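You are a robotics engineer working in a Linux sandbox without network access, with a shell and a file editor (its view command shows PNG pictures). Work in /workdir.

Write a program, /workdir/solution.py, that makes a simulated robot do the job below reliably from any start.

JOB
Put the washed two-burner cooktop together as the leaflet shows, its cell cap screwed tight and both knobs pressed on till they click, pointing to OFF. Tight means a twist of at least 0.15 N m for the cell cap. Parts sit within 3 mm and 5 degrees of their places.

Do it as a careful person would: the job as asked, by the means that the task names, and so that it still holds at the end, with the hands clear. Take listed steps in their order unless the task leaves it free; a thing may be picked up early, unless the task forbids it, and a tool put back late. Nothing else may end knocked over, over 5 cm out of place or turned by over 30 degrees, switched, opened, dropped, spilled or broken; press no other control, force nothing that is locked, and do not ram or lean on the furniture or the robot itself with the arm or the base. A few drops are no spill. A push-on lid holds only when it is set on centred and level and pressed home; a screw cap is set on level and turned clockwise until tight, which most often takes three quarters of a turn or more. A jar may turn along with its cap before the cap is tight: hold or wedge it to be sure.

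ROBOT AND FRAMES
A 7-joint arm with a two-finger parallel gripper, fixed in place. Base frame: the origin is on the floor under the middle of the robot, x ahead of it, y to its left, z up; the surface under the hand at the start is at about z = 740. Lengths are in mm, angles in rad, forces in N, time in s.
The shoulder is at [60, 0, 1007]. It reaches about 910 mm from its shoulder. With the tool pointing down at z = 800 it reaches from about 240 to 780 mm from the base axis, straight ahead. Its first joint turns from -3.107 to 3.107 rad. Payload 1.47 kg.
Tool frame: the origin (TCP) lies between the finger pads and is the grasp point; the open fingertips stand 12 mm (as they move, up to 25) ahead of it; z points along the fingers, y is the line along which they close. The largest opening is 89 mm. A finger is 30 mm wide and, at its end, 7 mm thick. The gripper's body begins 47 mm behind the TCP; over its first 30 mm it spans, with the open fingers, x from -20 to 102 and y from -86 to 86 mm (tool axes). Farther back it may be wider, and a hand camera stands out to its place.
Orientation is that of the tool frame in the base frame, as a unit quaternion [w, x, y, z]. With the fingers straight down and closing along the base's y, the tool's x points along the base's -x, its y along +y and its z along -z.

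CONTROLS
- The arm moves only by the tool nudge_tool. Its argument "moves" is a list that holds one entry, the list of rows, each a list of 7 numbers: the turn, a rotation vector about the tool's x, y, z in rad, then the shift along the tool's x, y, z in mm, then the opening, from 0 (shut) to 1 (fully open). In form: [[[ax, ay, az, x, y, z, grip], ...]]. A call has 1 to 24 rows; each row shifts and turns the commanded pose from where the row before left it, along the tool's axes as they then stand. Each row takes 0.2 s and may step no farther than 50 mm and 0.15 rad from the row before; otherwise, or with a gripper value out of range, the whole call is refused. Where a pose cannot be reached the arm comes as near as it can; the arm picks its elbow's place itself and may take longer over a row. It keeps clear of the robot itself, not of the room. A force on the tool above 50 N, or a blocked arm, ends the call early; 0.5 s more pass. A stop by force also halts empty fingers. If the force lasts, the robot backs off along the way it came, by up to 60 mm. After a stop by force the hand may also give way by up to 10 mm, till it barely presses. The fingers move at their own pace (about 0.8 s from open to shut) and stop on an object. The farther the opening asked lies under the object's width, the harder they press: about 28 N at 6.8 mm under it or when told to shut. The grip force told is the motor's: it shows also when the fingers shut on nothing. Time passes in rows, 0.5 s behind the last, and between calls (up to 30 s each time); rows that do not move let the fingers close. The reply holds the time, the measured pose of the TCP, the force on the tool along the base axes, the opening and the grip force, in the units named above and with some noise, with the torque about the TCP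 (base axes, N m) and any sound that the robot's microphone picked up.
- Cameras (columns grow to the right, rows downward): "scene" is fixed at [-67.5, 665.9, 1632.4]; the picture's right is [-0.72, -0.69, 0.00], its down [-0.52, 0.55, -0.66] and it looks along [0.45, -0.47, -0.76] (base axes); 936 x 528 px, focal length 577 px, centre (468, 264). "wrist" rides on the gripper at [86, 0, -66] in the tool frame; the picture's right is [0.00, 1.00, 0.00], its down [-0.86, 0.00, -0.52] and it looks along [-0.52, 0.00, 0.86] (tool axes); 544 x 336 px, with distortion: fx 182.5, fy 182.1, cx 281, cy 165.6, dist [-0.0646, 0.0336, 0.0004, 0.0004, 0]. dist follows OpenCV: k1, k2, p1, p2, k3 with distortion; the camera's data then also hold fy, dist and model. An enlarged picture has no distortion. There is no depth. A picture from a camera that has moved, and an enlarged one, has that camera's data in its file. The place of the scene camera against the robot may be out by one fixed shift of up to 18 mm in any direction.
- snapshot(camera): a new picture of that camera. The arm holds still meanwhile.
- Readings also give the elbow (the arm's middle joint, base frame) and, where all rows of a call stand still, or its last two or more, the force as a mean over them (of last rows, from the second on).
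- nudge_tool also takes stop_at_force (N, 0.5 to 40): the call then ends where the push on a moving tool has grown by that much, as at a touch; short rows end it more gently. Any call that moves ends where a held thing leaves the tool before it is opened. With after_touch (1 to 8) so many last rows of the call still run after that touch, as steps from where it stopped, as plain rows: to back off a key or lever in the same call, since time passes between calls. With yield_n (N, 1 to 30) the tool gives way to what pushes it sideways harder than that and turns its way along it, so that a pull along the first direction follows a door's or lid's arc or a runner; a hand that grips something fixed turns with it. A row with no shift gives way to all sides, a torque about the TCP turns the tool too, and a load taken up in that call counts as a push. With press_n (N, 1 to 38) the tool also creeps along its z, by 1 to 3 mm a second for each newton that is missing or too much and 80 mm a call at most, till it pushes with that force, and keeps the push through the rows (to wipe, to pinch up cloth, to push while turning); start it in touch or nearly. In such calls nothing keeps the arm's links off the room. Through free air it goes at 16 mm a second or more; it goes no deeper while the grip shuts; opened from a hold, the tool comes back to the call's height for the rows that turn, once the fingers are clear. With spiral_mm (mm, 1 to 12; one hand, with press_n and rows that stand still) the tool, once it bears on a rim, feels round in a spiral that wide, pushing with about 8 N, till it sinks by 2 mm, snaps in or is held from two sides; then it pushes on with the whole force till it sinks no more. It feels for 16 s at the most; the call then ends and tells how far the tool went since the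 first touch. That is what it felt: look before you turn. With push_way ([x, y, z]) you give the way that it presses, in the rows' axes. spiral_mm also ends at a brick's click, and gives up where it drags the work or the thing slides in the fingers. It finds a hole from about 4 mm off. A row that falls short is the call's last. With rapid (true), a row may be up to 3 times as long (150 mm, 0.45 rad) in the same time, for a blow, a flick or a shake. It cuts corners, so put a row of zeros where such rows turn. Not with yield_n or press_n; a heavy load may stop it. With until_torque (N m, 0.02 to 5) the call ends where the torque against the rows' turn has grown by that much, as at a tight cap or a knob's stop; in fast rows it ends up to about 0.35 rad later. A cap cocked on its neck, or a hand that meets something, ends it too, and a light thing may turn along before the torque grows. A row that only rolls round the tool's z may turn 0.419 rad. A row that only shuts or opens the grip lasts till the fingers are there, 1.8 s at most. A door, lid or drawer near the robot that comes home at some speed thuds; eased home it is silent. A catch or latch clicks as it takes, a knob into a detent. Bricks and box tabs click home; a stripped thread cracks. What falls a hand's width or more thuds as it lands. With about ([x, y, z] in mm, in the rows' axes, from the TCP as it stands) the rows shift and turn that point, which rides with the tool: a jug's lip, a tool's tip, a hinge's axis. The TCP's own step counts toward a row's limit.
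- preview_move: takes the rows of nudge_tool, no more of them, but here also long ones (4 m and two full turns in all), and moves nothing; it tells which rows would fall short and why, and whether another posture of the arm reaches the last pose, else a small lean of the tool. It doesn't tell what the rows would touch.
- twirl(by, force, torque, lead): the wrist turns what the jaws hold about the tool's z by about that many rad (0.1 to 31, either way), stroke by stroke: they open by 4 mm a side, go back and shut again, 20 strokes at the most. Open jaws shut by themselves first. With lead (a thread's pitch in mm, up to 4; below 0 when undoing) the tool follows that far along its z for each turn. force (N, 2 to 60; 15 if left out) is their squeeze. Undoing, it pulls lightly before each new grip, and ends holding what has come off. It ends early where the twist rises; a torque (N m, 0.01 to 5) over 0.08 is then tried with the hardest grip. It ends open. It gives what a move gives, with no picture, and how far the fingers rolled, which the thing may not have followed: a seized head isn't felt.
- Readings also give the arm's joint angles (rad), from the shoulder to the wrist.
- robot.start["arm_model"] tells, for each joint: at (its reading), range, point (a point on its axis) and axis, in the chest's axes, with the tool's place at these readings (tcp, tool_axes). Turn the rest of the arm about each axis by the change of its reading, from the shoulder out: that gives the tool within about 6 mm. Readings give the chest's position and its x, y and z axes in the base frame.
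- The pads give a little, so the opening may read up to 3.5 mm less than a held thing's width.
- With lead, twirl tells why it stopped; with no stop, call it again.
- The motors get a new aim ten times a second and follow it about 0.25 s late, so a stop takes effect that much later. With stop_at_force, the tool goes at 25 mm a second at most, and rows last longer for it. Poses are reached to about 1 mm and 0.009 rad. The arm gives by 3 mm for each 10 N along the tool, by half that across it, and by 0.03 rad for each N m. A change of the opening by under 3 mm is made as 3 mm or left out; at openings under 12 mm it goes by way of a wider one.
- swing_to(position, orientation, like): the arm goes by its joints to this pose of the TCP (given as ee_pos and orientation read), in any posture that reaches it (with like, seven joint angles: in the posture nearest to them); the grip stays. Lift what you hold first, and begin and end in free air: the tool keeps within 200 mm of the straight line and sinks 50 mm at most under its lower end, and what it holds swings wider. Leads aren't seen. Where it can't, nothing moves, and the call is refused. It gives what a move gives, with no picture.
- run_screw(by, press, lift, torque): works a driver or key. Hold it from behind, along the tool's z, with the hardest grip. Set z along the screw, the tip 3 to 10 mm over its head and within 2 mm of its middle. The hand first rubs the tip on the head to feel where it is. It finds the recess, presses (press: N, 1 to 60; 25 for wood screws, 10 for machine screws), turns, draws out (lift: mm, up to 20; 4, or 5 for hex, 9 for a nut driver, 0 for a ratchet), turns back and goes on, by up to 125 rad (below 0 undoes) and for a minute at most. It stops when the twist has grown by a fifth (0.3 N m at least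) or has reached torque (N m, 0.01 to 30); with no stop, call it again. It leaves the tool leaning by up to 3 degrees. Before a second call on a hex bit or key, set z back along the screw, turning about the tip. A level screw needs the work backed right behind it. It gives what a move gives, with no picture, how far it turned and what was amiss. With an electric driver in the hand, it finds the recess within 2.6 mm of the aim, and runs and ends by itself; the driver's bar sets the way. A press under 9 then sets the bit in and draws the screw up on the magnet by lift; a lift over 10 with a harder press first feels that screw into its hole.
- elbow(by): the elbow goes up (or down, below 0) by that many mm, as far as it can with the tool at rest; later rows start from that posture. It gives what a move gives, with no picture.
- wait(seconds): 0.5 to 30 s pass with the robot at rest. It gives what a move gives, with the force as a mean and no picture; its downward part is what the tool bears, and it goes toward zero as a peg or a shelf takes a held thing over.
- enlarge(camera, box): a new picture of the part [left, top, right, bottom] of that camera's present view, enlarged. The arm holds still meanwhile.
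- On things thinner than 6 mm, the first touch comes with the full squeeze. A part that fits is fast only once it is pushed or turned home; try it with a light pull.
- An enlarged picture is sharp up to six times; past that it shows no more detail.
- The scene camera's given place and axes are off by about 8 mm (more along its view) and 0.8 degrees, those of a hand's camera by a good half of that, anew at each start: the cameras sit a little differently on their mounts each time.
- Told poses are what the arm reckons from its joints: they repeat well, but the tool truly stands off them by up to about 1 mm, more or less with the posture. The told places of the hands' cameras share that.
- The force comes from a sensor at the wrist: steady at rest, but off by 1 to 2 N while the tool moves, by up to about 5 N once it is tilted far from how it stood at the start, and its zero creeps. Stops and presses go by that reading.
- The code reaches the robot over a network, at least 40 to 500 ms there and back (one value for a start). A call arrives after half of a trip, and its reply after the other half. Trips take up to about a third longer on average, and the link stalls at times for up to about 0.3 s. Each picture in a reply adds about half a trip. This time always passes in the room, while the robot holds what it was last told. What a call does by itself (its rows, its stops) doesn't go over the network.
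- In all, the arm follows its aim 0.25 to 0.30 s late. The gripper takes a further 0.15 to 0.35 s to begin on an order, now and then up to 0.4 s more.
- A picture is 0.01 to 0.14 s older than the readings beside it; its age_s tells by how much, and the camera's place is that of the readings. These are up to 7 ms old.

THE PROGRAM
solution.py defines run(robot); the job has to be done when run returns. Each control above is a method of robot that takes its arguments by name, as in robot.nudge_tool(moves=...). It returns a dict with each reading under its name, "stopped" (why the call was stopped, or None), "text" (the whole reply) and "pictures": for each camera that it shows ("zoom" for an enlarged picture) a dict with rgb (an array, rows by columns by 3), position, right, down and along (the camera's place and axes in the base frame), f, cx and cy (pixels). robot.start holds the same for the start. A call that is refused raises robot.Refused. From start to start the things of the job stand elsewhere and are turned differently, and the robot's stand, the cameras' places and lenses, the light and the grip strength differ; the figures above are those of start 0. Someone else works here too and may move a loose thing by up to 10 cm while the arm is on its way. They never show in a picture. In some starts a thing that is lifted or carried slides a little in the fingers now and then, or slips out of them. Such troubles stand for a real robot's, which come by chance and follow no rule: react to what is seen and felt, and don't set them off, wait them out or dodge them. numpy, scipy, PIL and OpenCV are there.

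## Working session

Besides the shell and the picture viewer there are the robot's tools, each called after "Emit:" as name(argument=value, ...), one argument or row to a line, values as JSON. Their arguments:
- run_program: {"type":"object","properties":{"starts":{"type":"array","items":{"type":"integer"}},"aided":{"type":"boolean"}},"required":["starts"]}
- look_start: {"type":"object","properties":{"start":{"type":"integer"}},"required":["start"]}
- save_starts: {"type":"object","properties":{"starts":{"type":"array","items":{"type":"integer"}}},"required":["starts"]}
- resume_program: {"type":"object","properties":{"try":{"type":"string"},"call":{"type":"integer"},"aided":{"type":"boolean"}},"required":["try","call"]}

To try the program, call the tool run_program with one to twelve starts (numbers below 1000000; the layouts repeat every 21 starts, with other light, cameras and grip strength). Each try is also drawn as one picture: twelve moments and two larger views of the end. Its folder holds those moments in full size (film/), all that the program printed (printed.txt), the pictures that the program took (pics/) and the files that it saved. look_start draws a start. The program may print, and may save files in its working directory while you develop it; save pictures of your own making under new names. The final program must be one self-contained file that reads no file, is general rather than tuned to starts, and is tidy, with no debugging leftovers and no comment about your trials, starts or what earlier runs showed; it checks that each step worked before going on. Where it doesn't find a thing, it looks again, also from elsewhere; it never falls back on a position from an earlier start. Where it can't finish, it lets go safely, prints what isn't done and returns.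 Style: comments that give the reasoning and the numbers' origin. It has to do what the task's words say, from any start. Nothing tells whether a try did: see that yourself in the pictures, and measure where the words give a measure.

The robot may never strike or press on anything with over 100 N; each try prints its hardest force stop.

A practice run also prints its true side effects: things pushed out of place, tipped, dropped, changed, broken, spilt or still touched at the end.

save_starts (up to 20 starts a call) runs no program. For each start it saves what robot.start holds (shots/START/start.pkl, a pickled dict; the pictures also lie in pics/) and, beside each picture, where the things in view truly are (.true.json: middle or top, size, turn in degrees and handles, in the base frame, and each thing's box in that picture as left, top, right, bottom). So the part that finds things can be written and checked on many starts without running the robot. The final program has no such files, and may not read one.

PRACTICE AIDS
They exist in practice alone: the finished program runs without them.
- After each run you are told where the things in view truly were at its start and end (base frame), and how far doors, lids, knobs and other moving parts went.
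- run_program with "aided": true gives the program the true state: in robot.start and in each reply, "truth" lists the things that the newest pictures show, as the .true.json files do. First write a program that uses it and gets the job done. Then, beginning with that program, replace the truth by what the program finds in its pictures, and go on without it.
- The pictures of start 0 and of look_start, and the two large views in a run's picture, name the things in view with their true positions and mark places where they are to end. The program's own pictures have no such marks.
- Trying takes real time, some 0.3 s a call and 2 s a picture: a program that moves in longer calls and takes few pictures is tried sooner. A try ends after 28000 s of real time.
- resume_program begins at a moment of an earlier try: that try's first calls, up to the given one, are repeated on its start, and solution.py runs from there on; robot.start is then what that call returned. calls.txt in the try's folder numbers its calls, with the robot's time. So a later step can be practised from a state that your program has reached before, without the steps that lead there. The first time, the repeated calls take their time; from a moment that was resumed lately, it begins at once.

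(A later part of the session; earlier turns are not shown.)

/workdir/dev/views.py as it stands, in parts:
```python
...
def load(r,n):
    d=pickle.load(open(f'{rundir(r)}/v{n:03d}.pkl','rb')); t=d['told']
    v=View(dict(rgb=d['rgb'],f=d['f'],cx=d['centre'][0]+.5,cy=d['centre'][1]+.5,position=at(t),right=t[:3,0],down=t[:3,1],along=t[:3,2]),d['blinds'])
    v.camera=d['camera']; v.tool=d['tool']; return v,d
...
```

```bash
cd /workdir; cat src/f_grasp.py src/g_hand.py
```

```text
# ------------------------------------------------------------ ways to hold

class Fitting:
    """How a part is held and seated. Heights on the part count from its foot.

    width: between the pads. tip: the fingertips' height. gap: room for each
    finger on the way down. band: the height of its widest band. seat: its
    foot's height over the deck when home. entry: how far above home it first
    meets its seat. short: how far above home the lowering ends.
    """

    def __init__(self, width, tip, gap, band, seat, entry, short=0):
        self.width, self.tip, self.gap, self.band = width, tip, gap, band
        self.seat, self.entry, self.short = seat, entry, short


FITTINGS = {
    "cell": Fitting(26, 28, 12, 28, -33, 42, short=22),  # it sinks below the fingers' reach
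    "cap": Fitting(42, 3, 10, 11, 5.7, 12),              # on top of its thread
    "drip ring": Fitting(50, 2.5, 8.5, None, 0, 18),     # by the collar round its hole
    "large cup": Fitting(56, 14, 9, 26, 2, 16), "small cup": Fitting(44, 18, 9, 26, 2, 16),
    "large ring": Fitting(60, 3, 9, 11, 28, 6), "small ring": Fitting(48, 3, 9, 11, 28, 6),
    "large cover": Fitting(58, 5.5, 9, 9.5, 39, 6), "small cover": Fitting(46, 5.5, 9, 9.5, 39, 6),
    "pot stand": Fitting(5, 46, 12, None, 0, 17),
    "knob": Fitting(14, 10.5, 10, 3.5, 1.5, 12.5, short=7),  # it stops on its catch
}
MAX_LEAN = 1.05  # any farther, and the wrist comes down to the table


class Grasp:
    """A way to hold a part: `held` is its pose in the tool frame."""

    def __init__(self, held, width, gap, final=True):
        self.held, self.width, self.opening = held, width, width + 2 * gap
        self.final = final  # False if it only serves to stand the part where it can be had better

    def tool(self, part_pose):
        return part_pose @ np.linalg.inv(self.held)


def pinch(width, tip, gap, yaw, lean=0.0, offset=0.0, final=True):
    """A grasp from above. The fingers close level, and lean about their closing line;
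    leaning ones hold by their lower corner, which is set on the part's axis."""
    axes = pointing_down(yaw, lean)
    corner = np.array([-15 * np.sign(lean), 0, fingertip(width)])
    touch = corner * [min(abs(lean) / 0.3, 0.85), 1, 1]
    position = offset * heading(yaw) - (axes @ touch) * [1, 1, 0] + (tip - (axes @ corner)[2]) * Z
    return Grasp(np.linalg.inv(frame(position, axes)), width, gap, final)


def landing(shape, grasp):
    """The best way to put a held part down: a cost, and its pose over a level at the origin.

    A part that was picked up on its head can't be turned all the way before the
    hand meets the table. It is let go at a tilt or a little high, and falls the
    rest: a disc falls the right way from under 1.2 rad.
    """
    tool = np.linalg.inv(grasp.held)
    hinge = tool[:3, 1] * [1, 1, 0] / np.linalg.norm(tool[:2, 1])
    tilts = np.arange(-28, 29) * 0.05

    def lowest(points):
        return (np.outer(np.cos(tilts), points[:, 2]) + np.outer(np.sin(tilts), np.cross(hinge, points)[:, 2])).min(1)

    foot = lowest(shape.skin)
    fall = np.maximum(foot + 1 - lowest(carry(tool, hand_points(grasp.width))), 0)
    too_flat = lowest(-tool[None, :3, 2]) < np.cos(MAX_LEAN)
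    cost = 40 * np.abs(tilts) + 200 * np.maximum(np.abs(tilts) - 1.2, 0) + 0.8 * fall + 1000 * too_flat
    best = cost.argmin()
    return cost[best], frame((fall - foot)[best] * Z, turn(hinge * tilts[best]))


def turning_grasps(part):
    """Grasps across the widest band of a tipped part, with a level closing line to turn it up about."""
    width, band = 2 * part.shape.radius, carry(part.pose, FITTINGS[part.kind].band * Z)
    axis = part.pose[:3, 2]
    ground = carry(part.pose, part.shape.skin)[:, 2].min()
    yaws = np.arctan2(axis[1], axis[0]) + np.arange(0, 2 * np.pi, np.pi if abs(axis[2]) < 0.995 else np.pi / 8)
    for yaw, lean in itertools.product(yaws, np.linspace(-0.75, MAX_LEAN, 13)):
        axes, options = pointing_down(yaw, lean), []
        for along, depth in itertools.product((-13, -10, -5, 0, 5, 10, 13), (2, 4, 8, 13)):  # the band on the pad
            tool = frame(band - axes @ [along, 0, fingertip(width) - depth], axes)
            if carry(tool, hand_points(width))[:, 2].min() > ground + 1.5:
                grasp = Grasp(np.linalg.inv(tool) @ part.pose, width, 9, final=False)
                options.append((25 + landing(part.shape, grasp)[0] - min(depth, 15 - abs(along)), grasp))
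        if options:
            yield min(options, key=lambda option: option[0])


def upright_grasps(part):
    """The grasps from the part's upper side, each with what it costs over the plain one."""
    fitting = FITTINGS[part.kind]
    plain = (fitting.width, fitting.tip, fitting.gap)
    leans = np.arange(-5, 15) * 0.06
    yaws = bearing(at(part.pose)) - yaw_of(part.pose) + np.arange(-10, 11) * 0.25
    if part.kind == "pot stand":  # by the middle of a prong
        return [(5 * abs(lean), pinch(*plain, k * np.pi / 2, lean, offset))
                for k in range(4) for offset in (60, -60) for lean in leans[:16:5]]
    if part.kind != "knob":
        return [(abs(lean), pinch(*plain, yaw, lean)) for yaw in yaws for lean in leans]
    # A knob is pressed on by its fin's faces, upright and with the pointer toward the camera.
    # Failing that it is first moved: by its fin's faces or ends, or by the low skirt.
    by_fin = [(14, 0), (14, np.pi), (34, np.pi / 2), (34, -np.pi / 2)]
    return ([(0, pinch(*plain, 0))]
            + [(20, pinch(width, fitting.tip, 9, yaw, lean, final=False)) for width, yaw in by_fin for lean in leans]
            + [(28, pinch(38, 1.5, 9, yaw, lean, final=False)) for yaw in yaws for lean in leans])


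def grasps_for(part):
    tilt = tilt_of(part.pose)
    return ((upright_grasps(part) if tilt < 0.8 or part.large else [])
            + (list(turning_grasps(part)) if tilt > 0.3 and not part.large else []))


# ---------------------------------------------------------------- handling

class Handler(Scout):
    """Picks parts up, carries them and puts them down."""

    def __init__(self, robot):
        super().__init__(robot)
        self.load = None  # (part, grasp) while something is held
        self.lost = []    # parts that are no longer where they were last seen
        self.tried = []   # tool poses used for the step in work, so that a new attempt differs

    def choose(self, part, options):
        """Of (cost, grasp, pose of the part): one in reach, with the hand upright and room round it."""
        relief, rated = Relief(self.room, part), []
        for cost, grasp, pose in options:
            tool = grasp.tool(pose)
            if lean_of(tool) < MAX_LEAN + 0.05 and within_reach(tool) and within_reach(backed(tool)):
                hand = np.vstack([hand_points(grasp.opening), hand_points(grasp.width)])
                cost += relief.crowding(swept([backed(tool, by) for by in (0, 20, 45, 70)], hand))
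                if np.isfinite(cost):
                    rated.append((cost + 10 * lean_of(tool) + 0.4 * abs(polar(tool)[5]), tool, grasp, pose))

        def repeats(tool):
            return sum(apart(tool, tried) < 30 and tool[:3, 0] @ tried[:3, 0] > 0.9 for tried in self.tried)

        for _ in range(min(20, len(rated))):
            rated.sort(key=lambda option: option[0] + 3 * repeats(option[1]))
            cost, tool, grasp, pose = rated.pop(0)
            self.tried.append(tool)
            if self.arm.can_follow(self.arm.route(backed(tool), 900), [tool]):
                self.report("chosen", part.kind, polar(tool), grasp.final, cost, _ + 1)
                return grasp, pose
        raise Trouble(f"the hand cannot get to where the {part.kind} needs it")

    def pick(self, part):
        arm = self.arm
        grasp, _ = self.choose(part, [(cost, grasp, part.pose) for cost, grasp in grasps_for(part)])
        arm.opening = grasp.opening / MAX_OPENING
        self.travel(backed(grasp.tool(part.pose)))
        arm.rest()
        self.lost = [part]  # till it is in the fingers
        if not self.measure(part, 9):
            raise Trouble(f"the {part.kind} is not where it was")
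        tool = grasp.tool(part.pose)
        if abs(polar(tool)[5] - polar(arm.aim)[5]) > 0.5:
            self.lost = []
            raise Trouble(f"the {part.kind} has been turned")
        arm.move(backed(tool, 55))
        arm.move(tool, 5, stop_at_force=6)
        if (at(tool) - at(arm.pose)) @ tool[:3, 2] > 3.5:
            raise Trouble(f"the fingers did not get down to the {part.kind}")
        if not self.measure(part, 5):
            raise Trouble(f"the {part.kind} is not between the fingers")
        arm.settle(grasp.tool(part.pose), 1.0)
        arm.grip(0)
        self.report("shut", arm.width, arm.reply["grasp_force"], arm.force, arm.reply["elbow"])
        if abs(arm.width - grasp.width + 0.5) > 3.5:  # the pads give a little
            width = arm.width
            arm.grip(grasp.opening)
            raise Trouble(f"the fingers shut to {width:.0f} mm on the {part.kind}")
        # The fingers have centred it between them.
        planned, grasp.held = grasp.held, np.linalg.inv(arm.pose) @ part.pose
        grasp.held[1, 3] = planned[1, 3]
        if not arm.move(shifted(arm.aim, 15 * Z), 5, stop_at_force=15):
            arm.grip(grasp.opening)
            raise Trouble(f"the {part.kind} did not come up with the fingers")
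        self.load, self.lost = (part, grasp), []

    def holding(self):
        """Is anything between the fingers, once they have had time to shut on nothing?"""
        self.arm.rest()
        return self.arm.width > 2.5

    def check_hold(self):
        """Measures how the part sits in the fingers; False if no fit is good. Between flat pads
        it slides along them and swings about the closing line."""
        part, grasp = self.load
        if not self.holding():
            raise Trouble(f"the {part.kind} has left the fingers")
        view = self.look_at(self.arm.pose @ grasp.held, 1.2 * part.shape.radius + 10, part.shape.height)
        pose, axes = view.tool @ grasp.held, view.tool[:3, :3].T
        spins = axes if part.shape.period else axes[1:2]
        fit = refine([view], part.shape, pose, axes, spins)
        swings = np.arange(-16, 17) * 0.08 if part.large else np.arange(-4, 5) * 0.08
        swung = [spun(pose, axes[1] * swing, carry(view.tool, 15 * Z)) for swing in swings]
        for start in search(view, part.shape, swung, grid(15, 1.0, axes[::2]), 0.7 + part.shape.radius / 100, most=8):
            rival = refine([view], part.shape, start, axes, spins, reach=2 + part.shape.radius / 50)
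            if rival.match > fit.match + 0.03:
                fit = rival
        held = np.linalg.inv(view.tool) @ fit.pose
        self.report("in hand", part.kind, at(held) - at(grasp.held), turn_of(held[:3, :3] @ grasp.held[:3, :3].T), fit.match, self.arm.width, view, fit)
        if fit.match > GOOD_MATCH:
            grasp.held = held
        return fit.match > GOOD_MATCH

    def convey(self, goal, gap=15.0):
        """Carries the held part a gap above whatever lies below, by the curve on which a fall would
        do least harm. It feels its way: a part that has slid hangs lower than is known."""
        arm = self.arm
        part, grasp = self.load
        relief = Relief(self.room, part)
        skin = carry(grasp.held, part.shape.skin)
        straight = [arm.aim] + Arm.path(arm.aim, goal, 14.0)
        bow = np.outer(np.sin(np.linspace(0, np.pi, len(straight))), np.cross(Z, at(goal) - at(arm.aim)))
        routes = []
        for bulge in (0, 0.15, -0.15, 0.3, -0.3, 0.45, -0.45):
            poses = [shifted(pose, bulge * by) for pose, by in zip(straight, bow)]
            if bulge and not all(self.room.over_table(at(pose)) and within_reach(pose) for pose in poses[2:-2]):
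                continue
            places = np.array([at(pose) for pose in poses])
            lifts = relief.lifts(swept(poses, np.vstack([skin, hand_points(grasp.width)])), gap)
            lifts[[0, -1]] = np.maximum(lifts[[0, -1]], 0)
            along = np.r_[0, np.cumsum(np.linalg.norm(np.diff(places[:, :2], axis=0), axis=1))]
            heights = (places[:, 2] + lifts - 2 * np.abs(along[:, None] - along)).max(1)  # ramps of 2 in 1
            poses = [arm.aim, *(pulled_in(shifted(p, (h - p[2, 3]) * Z)) for p, h in zip(poses, heights)), goal]
            # The harm grows with the height of the fall and with the unevenness of the ground.
            points = np.array([carry(pose, skin) for pose in poses])
            ground = relief.under(points)
            harm = points[..., 2].min(1) + ground.max(1) - 2 * ground.min(1) + 15
            steps = np.linalg.norm(np.diff([at(pose) for pose in poses], axis=0), axis=1)
            routes.append(((harm[1:] + harm[:-1]) @ steps, poses, bulge))
        _, poses, bulge = min(routes, key=lambda route: route[0])
        self.report("convey", bulge, len(poses), max(p[2, 3] for p in poses) - poses[0][2, 3])
        if not arm.follow([pose for a, b in zip(poses, poses[1:]) for pose in Arm.path(a, b, 25)], stop_at_force=9):
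            raise Trouble(f"the {part.kind} was held up or lost on its way ({arm.reply['stopped'] or 'out of reach'})")

    def let_go(self, pose):
        part, grasp = self.load
        self.arm.grip(grasp.opening)
        part.pose, self.load = pose, None
        self.arm.move(pulled_in(backed(self.arm.aim)), 20)
        self.arm.rest()

    def free_places(self, part):
        """The best few places on the table for a part: with room round them, near, and well in reach."""
        relief, around = Relief(self.room, part), grid(200, 5)
        distances, rated = np.linalg.norm(around, axis=1), []
        for pair in itertools.combinations_with_replacement(self.room.first_places, 2):
            place = upright(np.mean(pair, 0) * [1, 1, 0] + self.room.table() * Z)
            room = distances[relief.under(at(place) + around) > place[2, 3] + 1].min(initial=200) - part.shape.radius
            cost = 0.3 * max(0, 70 - room) + 3 * max(0, 20 - room) + abs(polar(place)[1] - 480) / 25
            rated.append((cost + apart(place, self.arm.pose) / 40, place))
        return sorted(rated, key=lambda option: option[0])[:6]

    def set_down(self):
        """Puts the held part on a free place of the table, as nearly upright as it can."""
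        arm = self.arm
        part, grasp = self.load
        known = self.check_hold()
        _, rest = landing(part.shape, grasp)
        options = []
        for (cost, place), yaw in itertools.product(self.free_places(part), np.arange(20) * np.pi / 10):
            pose = place @ upright((0, 0, 0), yaw) @ rest
            if part.kind != "knob" or abs(wrap(yaw_of(pose) - bearing(at(pose)))) < 2.5:  # for the next grasp
                options.append((cost, grasp, pose))
        _, pose = self.choose(part, options)
        gap = 15.0 if known else 1.5 * part.shape.radius
        self.convey(grasp.tool(shifted(pose, gap * Z)), gap)
        known = self.check_hold()
        fall = carry(pose, part.shape.skin)[:, 2].min() - self.room.table()
        arm.move(grasp.tool(shifted(pose, 6 * Z)), 5, stop_at_force=5)
        arm.move(grasp.tool(shifted(pose, -3 * Z * (fall < 0.5))), 1.5, stop_at_force=4)
        self.report("set down", at(pose), tilt_of(pose), fall, at(arm.pose) - at(grasp.tool(pose)), polar(arm.pose))
        self.let_go(pose)
        if tilt_of(pose) > 0.01 or fall > 3 or not known:
            self.lost = [part]
        else:
            part.pose = upright([*at(pose)[:2], self.room.table()], yaw_of(pose))
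```

```bash
cd /workdir; cat src/h_job.py; cat dev/build.sh dev/t_debug.py dev/t_topple.py dev/sub.py; cat /tmp/cfg.py
```

```text
# --------------------------------------------------------------------- job

STEPS = [("cell", "holder"), ("cap", "holder"),
         ("drip ring", "large socket"), ("drip ring", "small socket"),
         ("large cup", "large socket"), ("small cup", "small socket"),
         ("large ring", "large socket"), ("small ring", "small socket"),
         ("large cover", "large socket"), ("small cover", "small socket"),
         ("pot stand", "large socket"), ("pot stand", "small socket"),
         ("knob", "left spindle"), ("knob", "right spindle")]
ATTEMPTS = 12  # for each step; turning a part up from its head alone takes three


class Job(Handler):
    """Seats the parts in the leaflet's order and checks them."""

    def __init__(self, robot):
        super().__init__(robot)
        self.done = {}  # step: (part, seat)

    def lower(self, seat):
        """Lowers the held part into its seat. If it catches on the rim a second time, it feels round for the hole."""
        arm = self.arm
        part, grasp = self.load
        fitting = FITTINGS[part.kind]
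        for attempt in range(3):
            if not self.check_hold():
                raise Trouble(f"the {part.kind} sits oddly in the fingers")
            home = grasp.tool(seat)
            above, down = shifted(home, (fitting.entry + 2) * Z), home[2, 3] + fitting.short
            arm.move(above, 6, stop_at_force=8)
            arm.settle(above, 0.45)
            self.report("above", at(arm.pose) - at(home), arm.force)
            arm.move(shifted(arm.aim, (down - 3 - arm.aim[2, 3]) * Z), 1.5, stop_at_force=7)
            self.report("down", at(arm.pose) - at(home), arm.force, str(arm.reply["stopped"])[:30])
            if attempt and arm.pose[2, 3] > down + 2.2 and self.holding():
                arm.follow([arm.aim] * 3, press_n=9, spiral_mm=3, push_way=(-arm.aim[2, :3]).tolist())
                self.report("NOTE spiral", at(arm.pose) - at(home), arm.force, str(arm.reply["stopped"])[:70])
            if arm.pose[2, 3] < down + 2.2 or not self.holding():  # if it slipped out, it may have dropped in
                return
            arm.move(shifted(arm.aim, (above[2, 3] + 10 - arm.aim[2, 3]) * Z), 8)
        raise Trouble(f"the {part.kind} does not go into its seat")

    def press(self, home, clicks):
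        """Presses a knob on till it clicks. The arm gives 3 mm for each 10 N, so it is aimed past home."""
        arm = self.arm
        for force in (22, 30, 38):
            if not self.holding():
                break
            arm.move(shifted(arm.aim, (home[2, 3] - 0.4 * force - 4 - arm.aim[2, 3]) * Z), 1.0, stop_at_force=force)
            self.report("press", force, at(arm.pose) - at(home), arm.force, arm.clicks - clicks, str(arm.reply["stopped"])[:30])
            if arm.clicks > clicks:
                return
        raise Trouble("the knob did not click")

    def twirl_cap(self, cap, **how):
        """Takes the cap anew, upright, and turns it; gives the twirl's reply."""
        arm = self.arm
        grasp = pinch(42, 6, 8, bearing(at(cap.pose)) - yaw_of(cap.pose))
        tool = grasp.tool(cap.pose)
        arm.opening = grasp.opening / MAX_OPENING
        self.travel(backed(tool, 40))
        arm.move(tool, 5, stop_at_force=6)
        reply = arm.note(self.robot.twirl(force=25, **how))
        self.report("twirl", reply["fingers rolled"], reply["stopped"], at(arm.pose) - at(tool), [l for l in reply["text"].split("\n") if "heard" in l])
        arm.grip(grasp.opening)
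        arm.move(backed(tool), 20)
        arm.rest()
        return reply

    def screw(self, cap, seat):
        """Turns the cap down its 3 mm thread to twice the twist that counts as tight. A cocked cap
        takes that twist too, but stays high; it is turned back and started afresh."""
        home = shifted(seat, -FITTINGS["cap"].seat * Z)
        for _ in range(3):
            reply = self.twirl_cap(cap, by=20, torque=0.3, lead=3)
            tight = "torque asked" in (reply["stopped"] or "")
            if self.seated(cap, home):
                if tight:
                    return home
            else:
                cap.pose = seat
                self.twirl_cap(cap, by=-abs(reply["fingers rolled"]) - 1, lead=-3)
        raise Trouble("the cap does not go tight")

    def sits(self, part, seat):
        """The job allows 3 mm and 5 degrees; the picture is good to 0.5 mm and 1 degree."""
        part.pose = seat
        above = FITTINGS["cell"].entry if part.kind == "cell" else -1.0
        view = self.look_at(seat, part.shape.radius + 9, part.shape.height)
        fit = fit_resting(view, part.kind, seat, 6, above=above)
        tipped = refine([view], part.shape, fit.pose, (X, Y, Z), (X, Y), above)
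        self.report("measure", part.kind, at(fit.pose), yaw_of(fit.pose), at(fit.pose) - at(seat), fit.match, "tipped", tilt_of(tipped.pose), tipped.pose[2, 3] - seat[2, 3], tipped.match - fit.match, view, fit)
        pose = tipped.pose if tipped.match > fit.match + 0.08 else fit.pose
        twist = abs(wrap(yaw_of(pose) - yaw_of(seat), part.shape.period)) if part.shape.period else 0.0
        return (fit.match > GOOD_MATCH and fit.seen > 0.25 and np.linalg.norm(at(pose) - at(seat)) < 2.6
                and max(twist, tilt_of(pose)) < np.radians(4))

    def inspect(self, part, seat, rolls=(0, 1.5)):
        """Goes to look at a seat, from a second side if the first look leaves doubt."""
        for roll in rolls:
            self.look_from(at(seat) + part.shape.height * Z, roll, 60 + part.shape.radius)
            if self.sits(part, seat):
                return True
        return False

    def seated(self, part, seat):
        return self.sits(part, seat) or self.inspect(part, seat, rolls=(1.5, -1.5))

    def install(self, step):
        """One attempt at a step. It may end with the part merely stood where it can be had better."""
        kind, fixture = step
        fitting = FITTINGS[kind]
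        # The stands' prongs point at the corners; a knob's pointer points to the back, at OFF.
        yaw = yaw_of(self.room.cooktop) + (np.pi / 4 if kind == "pot stand" else 0)
        seat = upright(at(self.room.fixtures[fixture].pose) + fitting.seat * Z, yaw)
        # Of two alike, one that lies on the cooktop is in the way and comes first.
        part = min(self.find(kind), key=lambda part: apart(part.pose, seat) - 10 * part.middle()[2])
        self.pick(part)
        grasp = self.load[1]
        if not grasp.final:
            self.set_down()
            return
        turns = np.arange(0, 2 * np.pi - 0.01, part.shape.period or 0.2)
        _, end = self.choose(part, [(0, grasp, seat @ upright(fitting.short * Z, yaw)) for yaw in turns])
        seat = shifted(end, -fitting.short * Z)
        self.convey(grasp.tool(shifted(seat, (fitting.entry + 16) * Z)))
        clicks = self.arm.clicks
        self.lower(seat)
        if kind == "knob":
            self.press(grasp.tool(seat), clicks)
        self.let_go(seat)
        self.lost = [part]  # till it is seen on its seat
        if not self.seated(part, seat):
            raise Trouble(f"the {kind} does not sit on its seat")
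        if kind == "cap":
            seat = self.screw(part, seat)
        part.fitted, self.lost, self.tried = True, [], []
        self.done[step] = part, seat

    def review(self):
        """Looks over the parts that were seated earlier and that no other part holds down."""
        for index, step in reversed(list(enumerate(STEPS))):
            covered = any(later in self.done and later[1] == step[1] and later[0] != "pot stand"
                          for later in STEPS[index + 1:])
            if step in self.done and not covered and not self.inspect(*self.done[step]):
                self.report("NOTE", step, "has left its seat")
                part, _ = self.done.pop(step)
                part.fitted = False
                self.take_stock(part)

    def recover(self):
        """After trouble: stands what is still held on the table; what has fallen counts as lost."""
        arm = self.arm
        if self.load and self.holding():
            arm.move(shifted(arm.aim, 15 * Z), 5, stop_at_force=9)
            self.set_down()
        elif self.load:
            part, grasp = self.load
            part.pose = arm.pose @ grasp.held
            self.load, self.lost = None, [part]
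        self.straighten()

    def assemble(self):
        attempts = dict.fromkeys(STEPS + [None], 0)
        trouble, unchecked = None, False
        while True:
            step = next((step for step in STEPS if step not in self.done), None)
            attempts[step] += 1
            if attempts[step] > ATTEMPTS:
                raise trouble or Trouble("the parts do not stay in place")
            try:
                if trouble:
                    # What went wrong near the cooktop may have unseated something there.
                    unchecked |= apart(self.arm.pose, self.room.cooktop) < 400 and self.arm.pose[2, 3] > DECK_Z
                    self.recover()
                while self.lost:
                    self.take_stock(self.lost.pop())
                trouble = None
                if unchecked or step is None:
                    self.review()
                    unchecked = False
                    if len(self.done) == len(STEPS):
                        return
                else:
                    self.install(step)
            except Missing:
                raise
            except (Trouble, self.robot.Refused) as error:
                self.report("TROUBLE", error, at(self.arm.pose), self.arm.width)
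                trouble = error

    def withdraw(self):
        """Lets go of anything that is still held, where it can stand, and lifts the hand clear."""
        arm = self.arm
        try:
            if self.load:
                self.recover()
        except (Trouble, self.robot.Refused):
            if self.load:
                arm.move(shifted(arm.aim, -150 * Z), 4, stop_at_force=5)
                self.let_go(arm.pose @ self.load[1].held)
        arm.move(pulled_in(shifted(arm.aim, max(0.0, 1050 - arm.aim[2, 3]) * Z)))


def run(robot):
    job = Job(robot)
    try:
        job.find_cooktop()
        job.calibrate()
        job.survey()
        job.assemble()
        print("The cooktop is put together.")
    except (Trouble, robot.Refused) as trouble:
        left = ", ".join(f"{kind} on the {fixture}" for kind, fixture in STEPS if (kind, fixture) not in job.done)
        print(f"Stopped: {trouble}. Not done: {left or 'the last check'}.")
    job.withdraw()
#!/bin/bash
# build.sh [extra dev files appended]
cd /workdir; cat src/[a-z]_*.py "$@" > solution.py; python3 -c "import ast;ast.parse(open('/workdir/solution.py').read())"


import pickle, time as _time, traceback
np.set_printoptions(precision=2, suppress=True, linewidth=200)
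_log = open('log.txt', 'w'); _views = []
def _report(self, *things):
    words = []
    view = [t for t in things if isinstance(t, View)]; fit = [t for t in things if isinstance(t, Fit)]
    for t in things:
        if isinstance(t, (View, Fit)): continue
        words.append(f"{t:.2f}" if isinstance(t, float) else str(t).replace('\n', ' | '))
    if view:
        v = view[0]; n = len(_views)
        _views.append(dict(tag=things[0], kind=things[1], rgb=v.rgb, f=v.focal, centre=v.centre, told=v.told, camera=v.camera, tool=v.tool, blinds=v.blinds, pose=fit[0].pose if fit else None))
        pickle.dump(_views[-1], open(f'v{n:03d}.pkl', 'wb'))
        words.append(f"[v{n}]")
    _log.write(f"{self.arm.reply['time_s']:.0f}s " + ' '.join(words) + '\n'); _log.flush()
Scout.report = _report
_run = run
def run(robot):
    t = _time.time()
    try:
        _run(robot)
    except Exception:
        _log.write(traceback.format_exc()); print(traceback.format_exc()[-600:])
    _log.write(f'real {_time.time()-t:.0f} cpu {_time.process_time():.0f}\n'); _log.flush()

import os
_Job = Job
CAP = 1900
class Job(_Job):
    """Practice only: lets parts fall on purpose, to try the recovery."""
    def __init__(self, robot):
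        super().__init__(robot)
        self.rng = np.random.default_rng(int(robot.start["pictures"]["wrist"]["rgb"].sum()) + SALT)
        self.t0 = _time.time(); self.drops = 0; self.testing = False
        self.mode = 'A' if self.rng.random() < SHARE_A else 'B'
        self.report("NOTE mode", self.mode, os.getcwd())
    def travel(self, goal):
        if _time.time() - self.t0 > CAP: raise Missing("time cap")
        super().travel(goal)
    def convey(self, goal, gap=15.0):
        part, grasp = self.load
        if self.mode == 'B' and grasp.final and goal[2, 3] > DECK_Z and self.drops < 5 and self.rng.random() < 0.35:
            arm = self.arm; follow = arm.follow
            def cut(poses, **o):
                arm.follow = follow
                near = [i for i, p in enumerate(poses) if p[2, 3] > poses[0][2, 3] + 30]
                n = int(self.rng.choice(near)) if near else len(poses) // 2
                if not follow(poses[:n + 1], **o): return False
                arm.grip(grasp.opening); arm.move(backed(arm.aim, 45)); arm.grip(0); self.drops += 1
                self.report("NOTE dropped", part.kind, at(poses[n] @ grasp.held))
                grasp.held = frame(45 * Z) @ grasp.held
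                return False
            arm.follow = cut
        super().convey(goal, gap)
    def topple(self, part):
        arm = self.arm
        want = self.rng.choice([1.3, 1.8, 1.8]); lean0 = -0.7
        global grasps_for
        keep = grasps_for; f = FITTINGS[part.kind]
        yaws = bearing(at(part.pose)) - yaw_of(part.pose) + np.arange(-10, 11) * 0.25
        w = 38 if part.kind == 'knob' else f.width
        tip = 1.5 if part.kind == 'knob' else f.tip
        grasps_for = lambda p: [(0, pinch(w, tip, f.gap, y, s * 0.75)) for y in yaws for s in (1, -1)]
        try: self.pick(part)
        finally: grasps_for = keep
        grasp = self.load[1]; tool = np.linalg.inv(grasp.held); hinge = tool[:3, 1] * [1, 1, 0]
        options = []
        for (cost, place), yaw, s in itertools.product(self.free_places(part), np.arange(20) * np.pi / 10, (1, -1)):
            rest = frame((0, 0, 0), turn(hinge * s * want))
            low = min(carry(rest, part.shape.skin)[:, 2].min(), carry(rest @ tool, hand_points(grasp.opening))[:, 2].min())
            options.append((cost, grasp, place @ upright((0, 0, 6 - low), yaw) @ rest))
        _, pose = self.choose(part, options)
        _Job.convey(self, grasp.tool(shifted(pose, 15 * Z))); arm.move(grasp.tool(pose), 5, stop_at_force=5)
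        self.let_go(pose); self.lost = [part]
        self.report("NOTE toppled", part.kind, at(pose), tilt_of(pose))
    def install(self, step):
        if self.mode == 'B': return super().install(step)
        part = max(self.find(step[0]), key=lambda p: self.room.parts.index(p))
        self.pick(part)
        if self.load[1].final:
            self.report("NOTE RECOVERED", part.kind, self.check_hold())
            self.set_down(); self.done[step] = part, part.pose
        else: self.set_down()
    def review(self):
        if self.mode == 'B': super().review()
    def assemble(self):
        global STEPS
        if self.mode == 'B': return super().assemble()
        for kind in self.rng.permutation(KINDS):
            kind = str(kind); STEPS = [(kind, 'holder')]; self.done = {}; self.tried = []
            try:
                self.topple(self.find(kind)[0])
                super().assemble()
            except Missing as e:
                self.report("NOTE FAILED", kind, e)
                if 'cap' in str(e) and 'time' in str(e): return
            except Trouble as e:
                self.report("NOTE FAILED", kind, e); self.recover(); self.lost = []
def sub(f,a,b):
    f='/workdir/src/'+f; s=open(f).read(); assert s.count(a)==1,(f,a,s.count(a)); open(f,'w').write(s.replace(a,b))
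def between(f,a,b,new):
    f='/workdir/src/'+f; s=open(f).read(); i=s.index(a); j=s.index(b,i) if b else len(s); open(f,'w').write(s[:i]+new+s[j:])
SALT = 0; SHARE_A = 0.5
KINDS = ["cell", "cap", "large cup", "small cup", "large ring", "small ring", "large cover", "small cover", "knob"]
```

```bash
cd /workdir; cat dev/story.py; ls runs | tail -30; python3 dev/story.py runs/018_start3 runs/018_start12 | cut -c1-220 | head -150
```

```text
import sys,glob,re
for a in sys.argv[1:]:
  for d in sorted(glob.glob('/workdir/runs/'+a)):
    print('==',d.split('/')[-1])
    for l in open(d+'/log.txt').read().split('\n'):
        w=l.split(' ')
        if len(w)<2: continue
        if w[1] in('TROUBLE','NOTE','locate','set') or w[0] in('real','Traceback') or 'Error' in l or (w[1]=='chosen' and ' False ' in l and float(w[-2])>30):
            l=re.sub(r'\(stopped in row \d+: (.{25}).*\)',r'(\1)',l); l=re.sub(r'(\d\.\d)\d',r'\1',l) if w[1] in('TROUBLE','NOTE') else l
            l=re.sub(r' +',' ',l).replace('was held up or lost on its way','held up')
            if w[1]=='locate': l=re.sub(r' \[[^\]]*\] \[v',' [v',l)
            if w[1]=='set': l=l[:l.rindex('[')]
            print(l[:130])
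013_start7
013_start8
013_start9
014_start7
015_start13
016_start4
017_start1
017_start15
017_start16
017_start17
017_start18
017_start19
017_start20
017_start4
017_start6
017_start7
017_start8
017_start9
018_start0
018_start10
018_start11
018_start12
018_start17
018_start18
018_start19
018_start2
018_start3
018_start5
018_start8
018_start9
```

```bash
cd /workdir; python3 dev/story.py 018_start12 018_start18 018_start5 018_start9 | cut -c1-140 | awk '!s[substr($0,7)]++' | head -170
```

```text
== 018_start12
0s NOTE mode B /workdir/runs/018_start12
158s TROUBLE the cell held up (the held thing left the t) [370.2 204.6 884.4] 0.0
183s locate cell [311.6 235.31 753.34] 1.56 0.70 105.80 [v14]
183s TROUBLE the hand cannot get to where the cell needs it [299.6 247.4 866.9] 88.9
194s TROUBLE the hand cannot get to where the cell needs it [ 299.6 247.3 1060.1] 88.9
196s TROUBLE the hand cannot get to where the cell needs it [ 299.6 247.3 1059.9] 88.9
real 333 cpu 47
== 018_start18
0s NOTE mode A /workdir/runs/018_start18
118s NOTE FAILED large cup the large cup is not where it was
154s NOTE toppled cell [522.5 546.5 817.1] 1.8
175s locate cell [517.32 510.92 752.44] 1.56 0.75 122.14 [v15]
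175s chosen cell [ 0.84 686.03 770.04 0.3 0.03 -1.46] False 30.58 1
207s set down [501.91 450.1 743.51] 0.25 0.00 [-0.23 0.37 18.54] 
235s locate cell [505.62 451.51 765.5 ] 0.00 0.79 152.82 [v22]
255s NOTE RECOVERED cell True
267s set down [501.91 450.1 740.3 ] 0.00 0.00 [ 0.05 0.78 -0.05] 
304s NOTE toppled knob [ 471.4 -516.0 764.4] 1.3
336s locate knob [ 456.81 -540.58 753.25] 2.13 0.71 107.69 [v32]
336s chosen knob [ -0.94 670.69 770.13 0.45 0.01 -1.54] False 48.12 1
387s set down [ 501.9 -537.44 751.35] 0.65 0.00 [-0.74 -0.49 0.7 ] 
409s locate knob [ 506.95 -534.21 751.94] 0.00 0.73 162.01 [v39]
446s NOTE RECOVERED knob True
458s set down [ 471.41 -516.09 740.3 ] 0.00 0.00 [ 0.53 -0.57 0.46] 
493s NOTE toppled small cover [266.3 221.9 766.8] 1.3
510s locate small cover [262.63 190.42 747.37] 0.00 0.86 98.18 [v49]
532s NOTE RECOVERED small cover True
543s set down [266.32 221.94 740.3 ] 0.00 0.00 [-0.03 -0.13 -0.28] 
563s NOTE FAILED cap the fingers did not get down to the cap
598s NOTE toppled small cup [297.2 17.8 815.4] 1.8
620s locate small cup [319.94 25.87 756.87] 0.96 0.72 138.25 [v60]
644s locate large cup [ 389.8 -100.08 829.52] 1.44 0.33 -10.81 [v62]
667s locate large cup [388.88 102.13 808.7 ] 1.57 0.38 11.61 [v64]
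689s locate large cup [ 223.81 -103.51 755.57] 0.00 0.87 243.26 [v66]
689s TROUBLE the hand cannot get to where the small cup needs it [234.7 -88.1 888.1] 88.8
700s TROUBLE the hand cannot get to where the small cup needs it [ 327.8 -134.7 1059.8] 88.8
711s NOTE FAILED small cup the parts do not stay in place
743s NOTE toppled small ring [297.1 -72.9 813.7] 1.8
762s locate small ring [339.08 -70.04 747.65] 0.00 0.80 224.03 [v71]
785s NOTE RECOVERED small ring True
805s set down [318.99 -73.13 741.17] 0.00 0.87 [-0.43 0.27 -0.02] 
838s NOTE toppled large ring [246.2 101.8 773.4] 1.3
855s locate large ring [238.93 90.87 748.41] 0.00 0.85 324.74 [v81]
877s NOTE RECOVERED large ring True
889s set down [246.21 101.8 740.3 ] 0.00 0.00 [ 0.1 -0. -0.29] 
922s NOTE toppled large cover [ 272.9 -218.3 814.6] 1.8
940s locate large cover [ 233.77 -254.91 747.02] 3.12 0.74 126.45 [v91]
940s chosen large cover [ -0.95 302.12 765.85 -0.83 -0.64 -0.91] False 97.06 1
957s TROUBLE row 1 steps farther than a row can; nothing moved [ 236.1 -244.6 766.8] 75.8
981s locate large cover [ 233.8 -254.69 746.9 ] 3.13 0.78 162.94 [v96]
981s chosen large cover [ -1. 311.91 765.73 0.98 0.39 1.95] False 100.82 2
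1023s set down [ 272.92 -218.37 789. ] 1.20 23.92 [ 0.35 -0.13 0.77] 
1048s locate large cover [ 228.18 -219.24 747.51] 0.00 0.85 86.18 [v103]
1069s NOTE RECOVERED large cover True
1081s set down [ 272.92 -218.37 740.3 ] 0.00 0.00 [-0.39 0.01 -0.29] 
real 1486 cpu 228
== 018_start5
0s NOTE mode B /workdir/runs/018_start5
479s NOTE dropped small cup [ 371.8 -299.1 829.7]
479s TROUBLE the small cup held up (out of reach) [ 371.9 -300.2 916.3] 0.0
502s locate small cup [ 325.07 -293.47 757.23] 0.96 0.69 144.31 [v35]
555s set down [ 263.2 -315.32 739.76] 0.00 0.00 [0. 0.12 0.04] 
686s NOTE dropped small ring [ 476.8 -257.9 863.7]
686s TROUBLE the small ring held up (out of reach) [ 478.5 -258.7 935.8] 0.0
709s locate small ring [ 476.81 -257.56 829.27] 0.22 0.74 196.47 [v55]
784s NOTE dropped large cover [ 474.4 -415.9 811.9]
784s TROUBLE the large cover held up (out of reach) [ 474.6 -415.6 882.5] 0.0
804s locate large cover [ 528.66 -457.69 746.28] 3.13 0.71 178.69 [v67]
823s chosen large cover [ -0.79 651.68 765.11 0.99 -0.34 1.24] False 100.00 1
866s set down [ 263.2 -315.32 784.25] 1.20 19.64 [0.23 0.01 0.99] 
888s locate large cover [ 246.25 -349.88 746.91] 0.00 0.83 95.76 [v77]
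983s NOTE dropped small cover [ 337.8 -134.2 823.7]
983s TROUBLE the small cover held up (out of reach) [ 336.9 -133.8 898.1] 0.0
1003s locate small cover [ 285.88 -245.71 746.69] 3.13 0.78 156.21 [v86]
1024s chosen small cover [ -0.86 329.96 766.49 1. -0.32 1.26] False 102.54 1
1053s set down [ 263.2 -315.32 785.29] 1.20 26.27 [ 0.15 -0.46 0.5 ] 
1074s locate small cover [ 233.57 -336.44 746.1 ] 0.00 0.80 73.19 [v96]
1115s NOTE dropped small cover [ 529.8 -249.2 875.7]
1115s TROUBLE the small cover held up (out of reach) [ 530. -249.7 949.3] 0.0
1138s locate small cover [611.07 -99.57 825.86] 0.00 0.44 18.82 [v101]
1160s TROUBLE the small cover is not where it was [611.5 -99.5 916.6] 64.0
1195s locate small cover [714.46 -42.01 787.35] 1.58 0.18 1.38 [v109]
1225s locate small cover [609.99 -99.19 823.97] 0.21 0.47 27.05 [v112]
1247s TROUBLE the small cover is not where it was [622. -98.6 916. ] 64.0
1270s locate small cover [729.62 11.94 782.32] 0.95 0.17 -14.61 [v119]
1293s locate small cover [611.17 -99.63 825.24] 0.00 0.43 18.07 [v121]
1315s TROUBLE the small cover is not where it was [610.3 -99.8 916.2] 64.0
1342s locate small cover [605.06 25.54 806.23] 1.30 0.40 2.73 [v128]
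1363s locate small cover [ 529.96 -249.18 860.72] 0.00 0.91 116.34 [v130]
real 1945 cpu 223
== 018_start9
0s NOTE mode A /workdir/runs/018_start9
114s NOTE FAILED small ring the small ring is not where it was
158s NOTE toppled small cup [241.8 430.5 816.1 ] 1.8
178s locate small cup [235.35 443.38 757.05] 0.97 0.71 134.41 [v15]
210s set down [241.89 430.58 739.84] 0.00 0.00 [0.14 0.07 0.13] 
229s NOTE RECOVERED small cup True
240s set down [241.89 430.58 739.84] 0.00 0.00 [ 0.34 0.56 -0.04] 
272s NOTE toppled cell [500.4 545.8 817.2] 1.8
294s locate cell [482.28 530.15 751.89] 1.55 0.65 86.29 [v29]
331s TROUBLE the cell held up (the force on the tool cha) [491.7 466.7 803.9] 26.0
339s TROUBLE the cell held up (the force on the tool cha) [490.7 466.4 804.8] 26.0
356s set down [500.48 545.88 741.14] 0.10 0.00 [-0.19 0.32 -0.07] 
381s locate cell [499.31 545.59 764.7 ] 0.00 0.78 150.47 [v38]
415s set down [502.51 459.49 739.84] 0.00 0.00 [ 0.4 0.42 -0.08] 
446s NOTE toppled large ring [261.3 159.5 813.0] 1.8
465s locate large ring [209.89 196.51 748.59] 3.14 0.81 359.25 [v48]
465s chosen large ring [ 0.89 240.31 766.72 0.76 -0.72 0.82] False 98.33 1
501s set down [261.36 159.53 785.82] 1.20 20.20 [-0.13 -0.38 0.35] 
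522s locate large ring [259.39 203.91 748.51] 0.00 0.80 295.82 [v55]
554s set down [261.36 159.53 739.84] 0.00 0.00 [ 0.07 -0.25 0.42] 
587s NOTE toppled large cup [269.7 34.9 815.2] 1.8
605s locate large cup [290.15 6.08 756.52] 0.00 0.82 269.63 [v65]
628s NOTE RECOVERED large cup True
638s set down [269.78 34.93 739.84] 0.00 0.00 [ 0.1 -0.1 0.27] 
666s NOTE toppled small cover [225.2 294.4 766.1] 1.3
682s locate small cover [203.3 262.46 747.23] 0.00 0.87 94.16 [v75]
713s set down [225.23 294.41 739.84] 0.00 0.00 [ 0.21 0.47 -0.01] 
752s NOTE toppled knob [ 536.7 -359.3 812.2] 1.8
784s locate knob [ 585.95 -444.77 752.29] 2.13 0.79 120.60 [v85]
784s chosen knob [ -0.71 689.03 769.17 0.45 0.03 -1.51] False 48.10 1
832s set down [ 536.73 -359.35 750.93] 0.65 0.00 [ 0.23 -0.08 0.04] 
854s locate knob [ 533.88 -363.21 752.32] 0.00 0.71 150.15 [v92]
904s set down [ 536.73 -359.35 739.84] 0.00 0.00 [ 0.3 -0.21 -0.64] 
932s NOTE toppled cap [ 395.8 -540.1 766.0] 1.3
950s locate cap [ 437.09 -510.76 751.95] 3.14 0.67 164.27 [v102]
950s chosen cap [ -0.92 635.47 770.4 -1.05 0.06 -1.63] False 98.95 1
968s TROUBLE row 1 steps farther than a row can; nothing moved [ 445.4 -503.2 768.4] 60.0
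991s locate cap [ 436.86 -510.84 750.19] 3.14 0.67 164.90 [v107]
991s chosen cap [ -0.95 632.59 768.64 1.03 -0.18 1.4 ] False 99.47 1
1030s set down [ 395.87 -540.18 786.34] 1.20 26.92 [ 0.02 -0.21 -0.17] 
1052s locate cap [ 466.09 -496.84 750.81] 3.13 0.68 168.30 [v114]
1052s chosen cap [ -0.91 639.27 765.92 1.04 -0.14 1.43] False 97.68 1
1075s TROUBLE row 1 steps farther than a row can; nothing moved [ 455.9 -508.7 766.1] 59.7
1097s locate cap [ 465.93 -496.75 750.68] 3.13 0.67 165.58 [v119]
1097s chosen cap [ -0.91 638.89 765.79 1.04 -0.16 1.42] False 97.60 1
1113s TROUBLE the cap has been turned [ 398.9 -534.3 801. ] 59.7
1119s chosen cap [ -0.86 640.91 766.11 -1.05 -0.02 -1.55] False 98.02 1
1131s TROUBLE row 1 steps farther than a row can; nothing moved [ 475.5 -483.9 765.3] 59.7
1153s locate cap [ 465.95 -496.92 750.34] 3.14 0.68 169.10 [v125]
1153s chosen cap [ -0.9 639.77 768.79 1.04 -0.15 1.42] False 99.51 1
1176s TROUBLE row 1 steps farther than a row can; nothing moved [ 456.4 -505.7 769.5] 59.7
1197s locate cap [ 465.97 -496.93 750.65] 3.13 0.68 168.20 [v130]
1197s chosen cap [ -0.91 639.08 765.76 1.04 -0.15 1.42] False 97.65 1
1217s TROUBLE the fingers did not get down to the cap [ 418.9 -534.4 793. ] 59.7
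1238s locate cap [ 465.86 -496.86 750.74] 3.13 0.66 160.87 [v134]
1238s chosen cap [ -0.87 640.28 769.19 -1.05 -0.1 -1.47] False 104.41 1
1249s TROUBLE the cap has been turned [ 516.4 -444.8 804.1] 59.7
1254s chosen cap [ -0.91 639.36 768.82 1.04 -0.17 1.4 ] False 99.87 1
1267s TROUBLE row 1 steps farther than a row can; nothing moved [ 458.1 -506.1 769.5] 60.0
1289s locate cap [ 465.94 -496.75 750.85] 3.14 0.65 155.34 [v140]
1289s chosen cap [ -0.87 638.21 769.3 -1.01 -0.28 -1.3 ] False 104.07 1
1306s TROUBLE row 1 steps farther than a row can; nothing moved [ 472.1 -487.4 768.5] 60.0
1327s locate cap [ 466. -496.84 750.32] 3.13 0.67 164.96 [v145]
1327s chosen cap [ -0.87 641.8 768.77 -1.05 0.02 -1.59] False 99.10 1
1339s TROUBLE the cap has been turned [ 523.7 -450.8 804.4] 60.0
1345s chosen cap [ -0.89 627.81 767.73 0.1 -0.89 0.11] False 112.48 1
1355s TROUBLE the fingers did not get down to the cap [ 441.6 -453.1 796.9] 60.0
1355s NOTE FAILED cap the fingers did not get down to the cap
1398s NOTE toppled large cover [ 481.9 -265. 772.1] 1.3
1466s NOTE FAILED large cover no loose large cover was found
real 1958 cpu 296
```

```bash
cd /workdir; ls runs/018_start18 | grep -v pkl; awk '$0 ~ /20[0-9]\.[0-9]/' runs/018_start18/calls.txt | head -20 | cut -c1-260; grep -n "" runs/018_start18/log.txt | sed -n '22,40p' | cut -c1-200
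```

```text
calls.txt
film
film.png
log.txt
pics
printed.txt
solution.py
98 202.0 s nudge_tool
99 203.2 s wait
100 203.4 s enlarge
101 205.2 s nudge_tool
102 207.0 s nudge_tool
103 208.5 s nudge_tool
22:141s chosen cell [  0.8  684.39 812.53   0.89  -0.56  -2.13] True 20.98 1
23:141s convey 0 24 18.84
24:154s NOTE toppled cell [522.56 546.56 817.15] 1.80
25:159s scan - [528.4  522.93 811.47] 0 0.75 [199.0, 29.0, 1269.1] [v14]
26:159s stock drip ring [-0.2  -0.04  0.85] 0.84
27:159s stock knob [ 0.29 -0.18  0.1 ] 0.65
28:159s guess cell [520.9  506.43 770.3 ] [517.37 510.88 754.44] 1.60 0.61 71.91
29:175s locate cell [517.32 510.92 752.44] 1.56 0.75 122.14 [517.37 510.88 754.44] [v15]
30:175s locate2 cell [v16]
31:175s chosen cell [  0.84 686.03 770.04   0.3    0.03  -1.46] False 30.58 1
32:185s measure cell [496.9  525.81 752.51] -0.13 [-0.17  0.24  0.31] 0.87 [v17]
33:190s measure cell [496.79 525.68 752.97] -0.13 [-0.1  -0.13  0.46] 0.84 [v18]
34:193s shut 25.90 22.00 [-0.1  0.   0.1] [308.2, 147.2, 1081.9]
35:196s in hand cell [ 0.18  0.11 -0.07] [-0.   -0.01 -0.  ] 0.81 25.90 [v19]
36:196s chosen cell [  0.79 621.48 775.05   0.28  -0.98   0.28] False 17.86 1
37:196s convey 0 21 9.00
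38:203s in hand cell [ 0.14 -0.01  0.05] [-0.  0.  0.] 0.82 25.90 [v20]
39:207s set down [501.91 450.1  743.51] 0.25 0.00 [-0.23  0.37 18.54] [  0.79 621.49 793.5    0.29  -0.99   0.29]
40:214s scan - [504.87 455.54 767.73] 0 0.75 [134.1, 144.0, 1257.1] [v21]
```

```bash
cd /workdir; grep -h "set down" runs/01[5678]_*/log.txt | awk '{gsub(/[\[\]]/," "); print}' | awk '$11>3 || $11<-3' | cut -c1-200 | head -20; grep -h "held up" runs/01[5678]_*/log.txt | grep -v "left the tool\|out of reach" | cut -c1-250
```

```text
1067s set down  514.88 338.79 743.11  0.25 0.00   2.71 -0.13 10.91     0.62 570.04 785.3    0.99   0.09   1.68 
1141s set down  514.88 338.79 743.13  0.25 0.00   0.26  0.06 18.92     0.62 569.55 794.6    0.99   0.23   1.79 
207s set down  501.91 450.1  743.51  0.25 0.00  -0.23  0.37 18.54     0.79 621.49 793.5    0.29  -0.99   0.29 
993s TROUBLE the pot stand was held up or lost on its way (stopped in row 4: the force on the tool changed by as much as was asked; the commanded pose now lies on the row's line, as far along as the tool got) [ 355.1 -473.2  828.7] 5.10
1034s TROUBLE the pot stand was held up or lost on its way (stopped in row 16: the force on the tool changed by as much as was asked; the commanded pose now lies on the row's line, as far along as the tool got) [ 460.6 -409.1  905.7] 4.80
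1126s TROUBLE the cell was held up or lost on its way (stopped in row 5: the arm was blocked (forearm on something outside); the commanded pose is now the measured one) [529.  327.8 800. ] 25.20
1282s TROUBLE the pot stand was held up or lost on its way (stopped in row 15: the force on the tool changed by as much as was asked; the commanded pose now lies on the row's line, as far along as the tool got) [515.3 327.9 921.4] 4.80
206s TROUBLE the cap was held up or lost on its way (stopped in row 6: the force on the tool changed by as much as was asked; the commanded pose now lies on the row's line, as far along as the tool got) [ 284.  -622.5  780.4] 42.00
247s TROUBLE the cap was held up or lost on its way (stopped in row 8: the force on the tool changed by as much as was asked; the commanded pose now lies on the row's line, as far along as the tool got) [ 306.8 -612.8  784.1] 41.50
331s TROUBLE the cell was held up or lost on its way (stopped in row 11: the force on the tool changed by as much as was asked; the commanded pose now lies on the row's line, as far along as the tool got) [491.7 466.7 803.9] 26.00
339s TROUBLE the cell was held up or lost on its way (stopped in row 8: the force on the tool changed by as much as was asked; the commanded pose now lies on the row's line, as far along as the tool got) [490.7 466.4 804.8] 26.00
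```

```bash
cd /workdir; grep -l "forearm" runs/*/log.txt; grep -h -o "blocked ([^)]*)" runs/*/log.txt | sort | uniq -c; f=$(grep -l "forearm" runs/01[5678]*/log.txt | head -1); grep -n -B22 -A12 "forearm" $f | cut -c1-200; python3 - <<'E'
import pickle,glob
f=glob.glob('/workdir/shots/*/start.pkl')[0]
s=pickle.load(open(f,'rb'))
import pprint; pprint.pprint(s['arm_model'],width=200)
E
```

```text
runs/018_start17/log.txt
      1 blocked (forearm on something outside)
      1 blocked (hand on something outside)
201-1030s locate cell [503.31 282.92 753.01] 1.56 0.69 102.22 [503.15 282.74 753.95] [v95]
202-1030s locate2 cell [v96]
203-1030s chosen cell [  0.57 528.05 770.62  -0.22   0.2    0.83] False 30.33 4
204-1044s measure cell [498.97 257.96 752.76] 0.05 [-0.09 -0.32  0.  ] 0.81 [v97]
205-1049s measure cell [498.94 258.42 753.34] 0.05 [-0.04  0.46  0.58] 0.77 [v98]
206-1052s shut 25.50 26.00 [-0.4  0.1 -0.7] [331.9, -7.0, 1128.0]
207-1055s in hand cell [ 0.39  0.16 -0.04] [ 0. -0. -0.] 0.69 25.50 [v99]
208-1055s chosen cell [  0.62 567.9  774.16   1.01   0.1    1.67] False 19.49 1
209-1055s convey 0 17 9.75
210-1062s in hand cell [-0.04 -0.01  0.29] [-0.  0.  0.] 0.82 25.50 [v100]
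211-1067s set down [514.88 338.79 743.11] 0.25 0.00 [ 2.71 -0.13 10.91] [  0.62 570.04 785.3    0.99   0.09   1.68]
212-1076s scan - [510.78 343.42 767.33] 0 0.75 [165.0, -137.9, 1249.1] [v101]
213-1076s guess cell [529.68 304.76 769.91] [526.2  315.27 754.7 ] 1.55 0.54 52.89
214-1094s locate cell [525.94 315.51 754.02] 1.55 0.65 91.95 [526.2  315.27 754.7 ] [v102]
215-1094s locate2 cell [v103]
216-1094s chosen cell [  0.59 562.63 771.65   0.3   -0.01  -1.6 ] False 32.14 1
217-1103s measure cell [512.07 336.75 752.44] 0.03 [-0.51  0.12 -1.12] 0.81 [v104]
218-1108s measure cell [512.39 336.14 753.18] 0.03 [ 0.32 -0.62  0.74] 0.79 [v105]
219-1112s shut 25.80 25.40 [-0.5  0.2 -0.5] [319.0, -60.0, 1140.0]
220-1115s in hand cell [-0.75  0.08  0.12] [ 0.   -0.01  0.  ] 0.80 25.80 [v106]
221-1115s chosen cell [  0.62 569.3  775.68   0.99   0.23   1.8 ] False 18.91 2
222-1115s convey 0 30 13.52
223:1126s TROUBLE the cell was held up or lost on its way (stopped in row 5: the arm was blocked (forearm on something outside); the commanded pose is now the measured one) [529.  327.8 800. ] 25.20
224-1130s in hand cell [-1.51 -0.08  5.69] [-0.   -0.36  0.  ] 0.29 25.20 [v107]
225-1130s chosen cell [  0.62 569.3  775.68   0.99   0.23   1.8 ] False 18.61 3
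226-1130s convey 0 5 0.00
227-1136s in hand cell [ 3.36 -0.31  4.49] [ 0.    0.36 -0.  ] 0.22 25.20 [v108]
228-1141s set down [514.88 338.79 743.13] 0.25 0.00 [ 0.26  0.06 18.92] [  0.62 569.55 794.6    0.99   0.23   1.79]
229-1154s scan - [510.23 342.87 767.35] 0 0.75 [45.9, -6.0, 1304.1] [v109]
230-1169s locate cell [527.22 328.24 764.72] 0.00 0.74 135.24 [527.46 327.81 764.91] [v110]
231-1169s locate2 cell [v111]
232-1169s chosen cell [  0.61 571.   792.57   0.    -0.     0.  ] True 0.00 1
233-1181s measure cell [527.13 328.19 739.72] -0.01 [-0.1  -0.05  0.  ] 0.80 [v112]
234-1187s measure cell [527.11 328.46 739.72] -0.01 [-0.02  0.27  0.  ] 0.81 [v113]
235-1189s shut 25.80 26.10 [-0.8  0.2 -0.2] [206.9, 137.0, 1227.1]
{'at': [1.47864, -0.66811, -0.87912, 1.92702, -0.50039, 1.66714, -2.47383],
 'axis': [[0.0, 0.0, 1.0], [-0.9958, 0.092, 0.0], [-0.057, -0.6169, 0.7849], [-0.5795, 0.6607, 0.4772], [0.7819, 0.6159, 0.0967], [-0.6188, 0.7856, -0.0004], [0.0007, 0.0, -1.0]],
 'point': [[60.0, 0.0, 0.0], [60.0, 0.0, 0.0], [43.3, -180.8, 230.0], [86.0, -158.3, 250.7], [371.6, 19.4, 351.5], [371.6, 19.4, 351.5], [431.4, 66.4, 254.6]],
 'range': [[-3.05433, 3.05433], [-2.02458, 2.05949], [-3.05433, 3.05433], [-0.05236, 3.15905], [-3.05433, 3.05433], [-1.65806, 3.10669], [-3.05433, 3.05433]],
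 'slides': [False, False, False, False, False, False, False],
 'tcp': [431.5, 66.4, 104.8],
 'tool_axes': [[-1.0, 0.0005, -0.0007], [0.0005, 1.0, 0.0], [0.0007, 0.0, -1.0]]}
```

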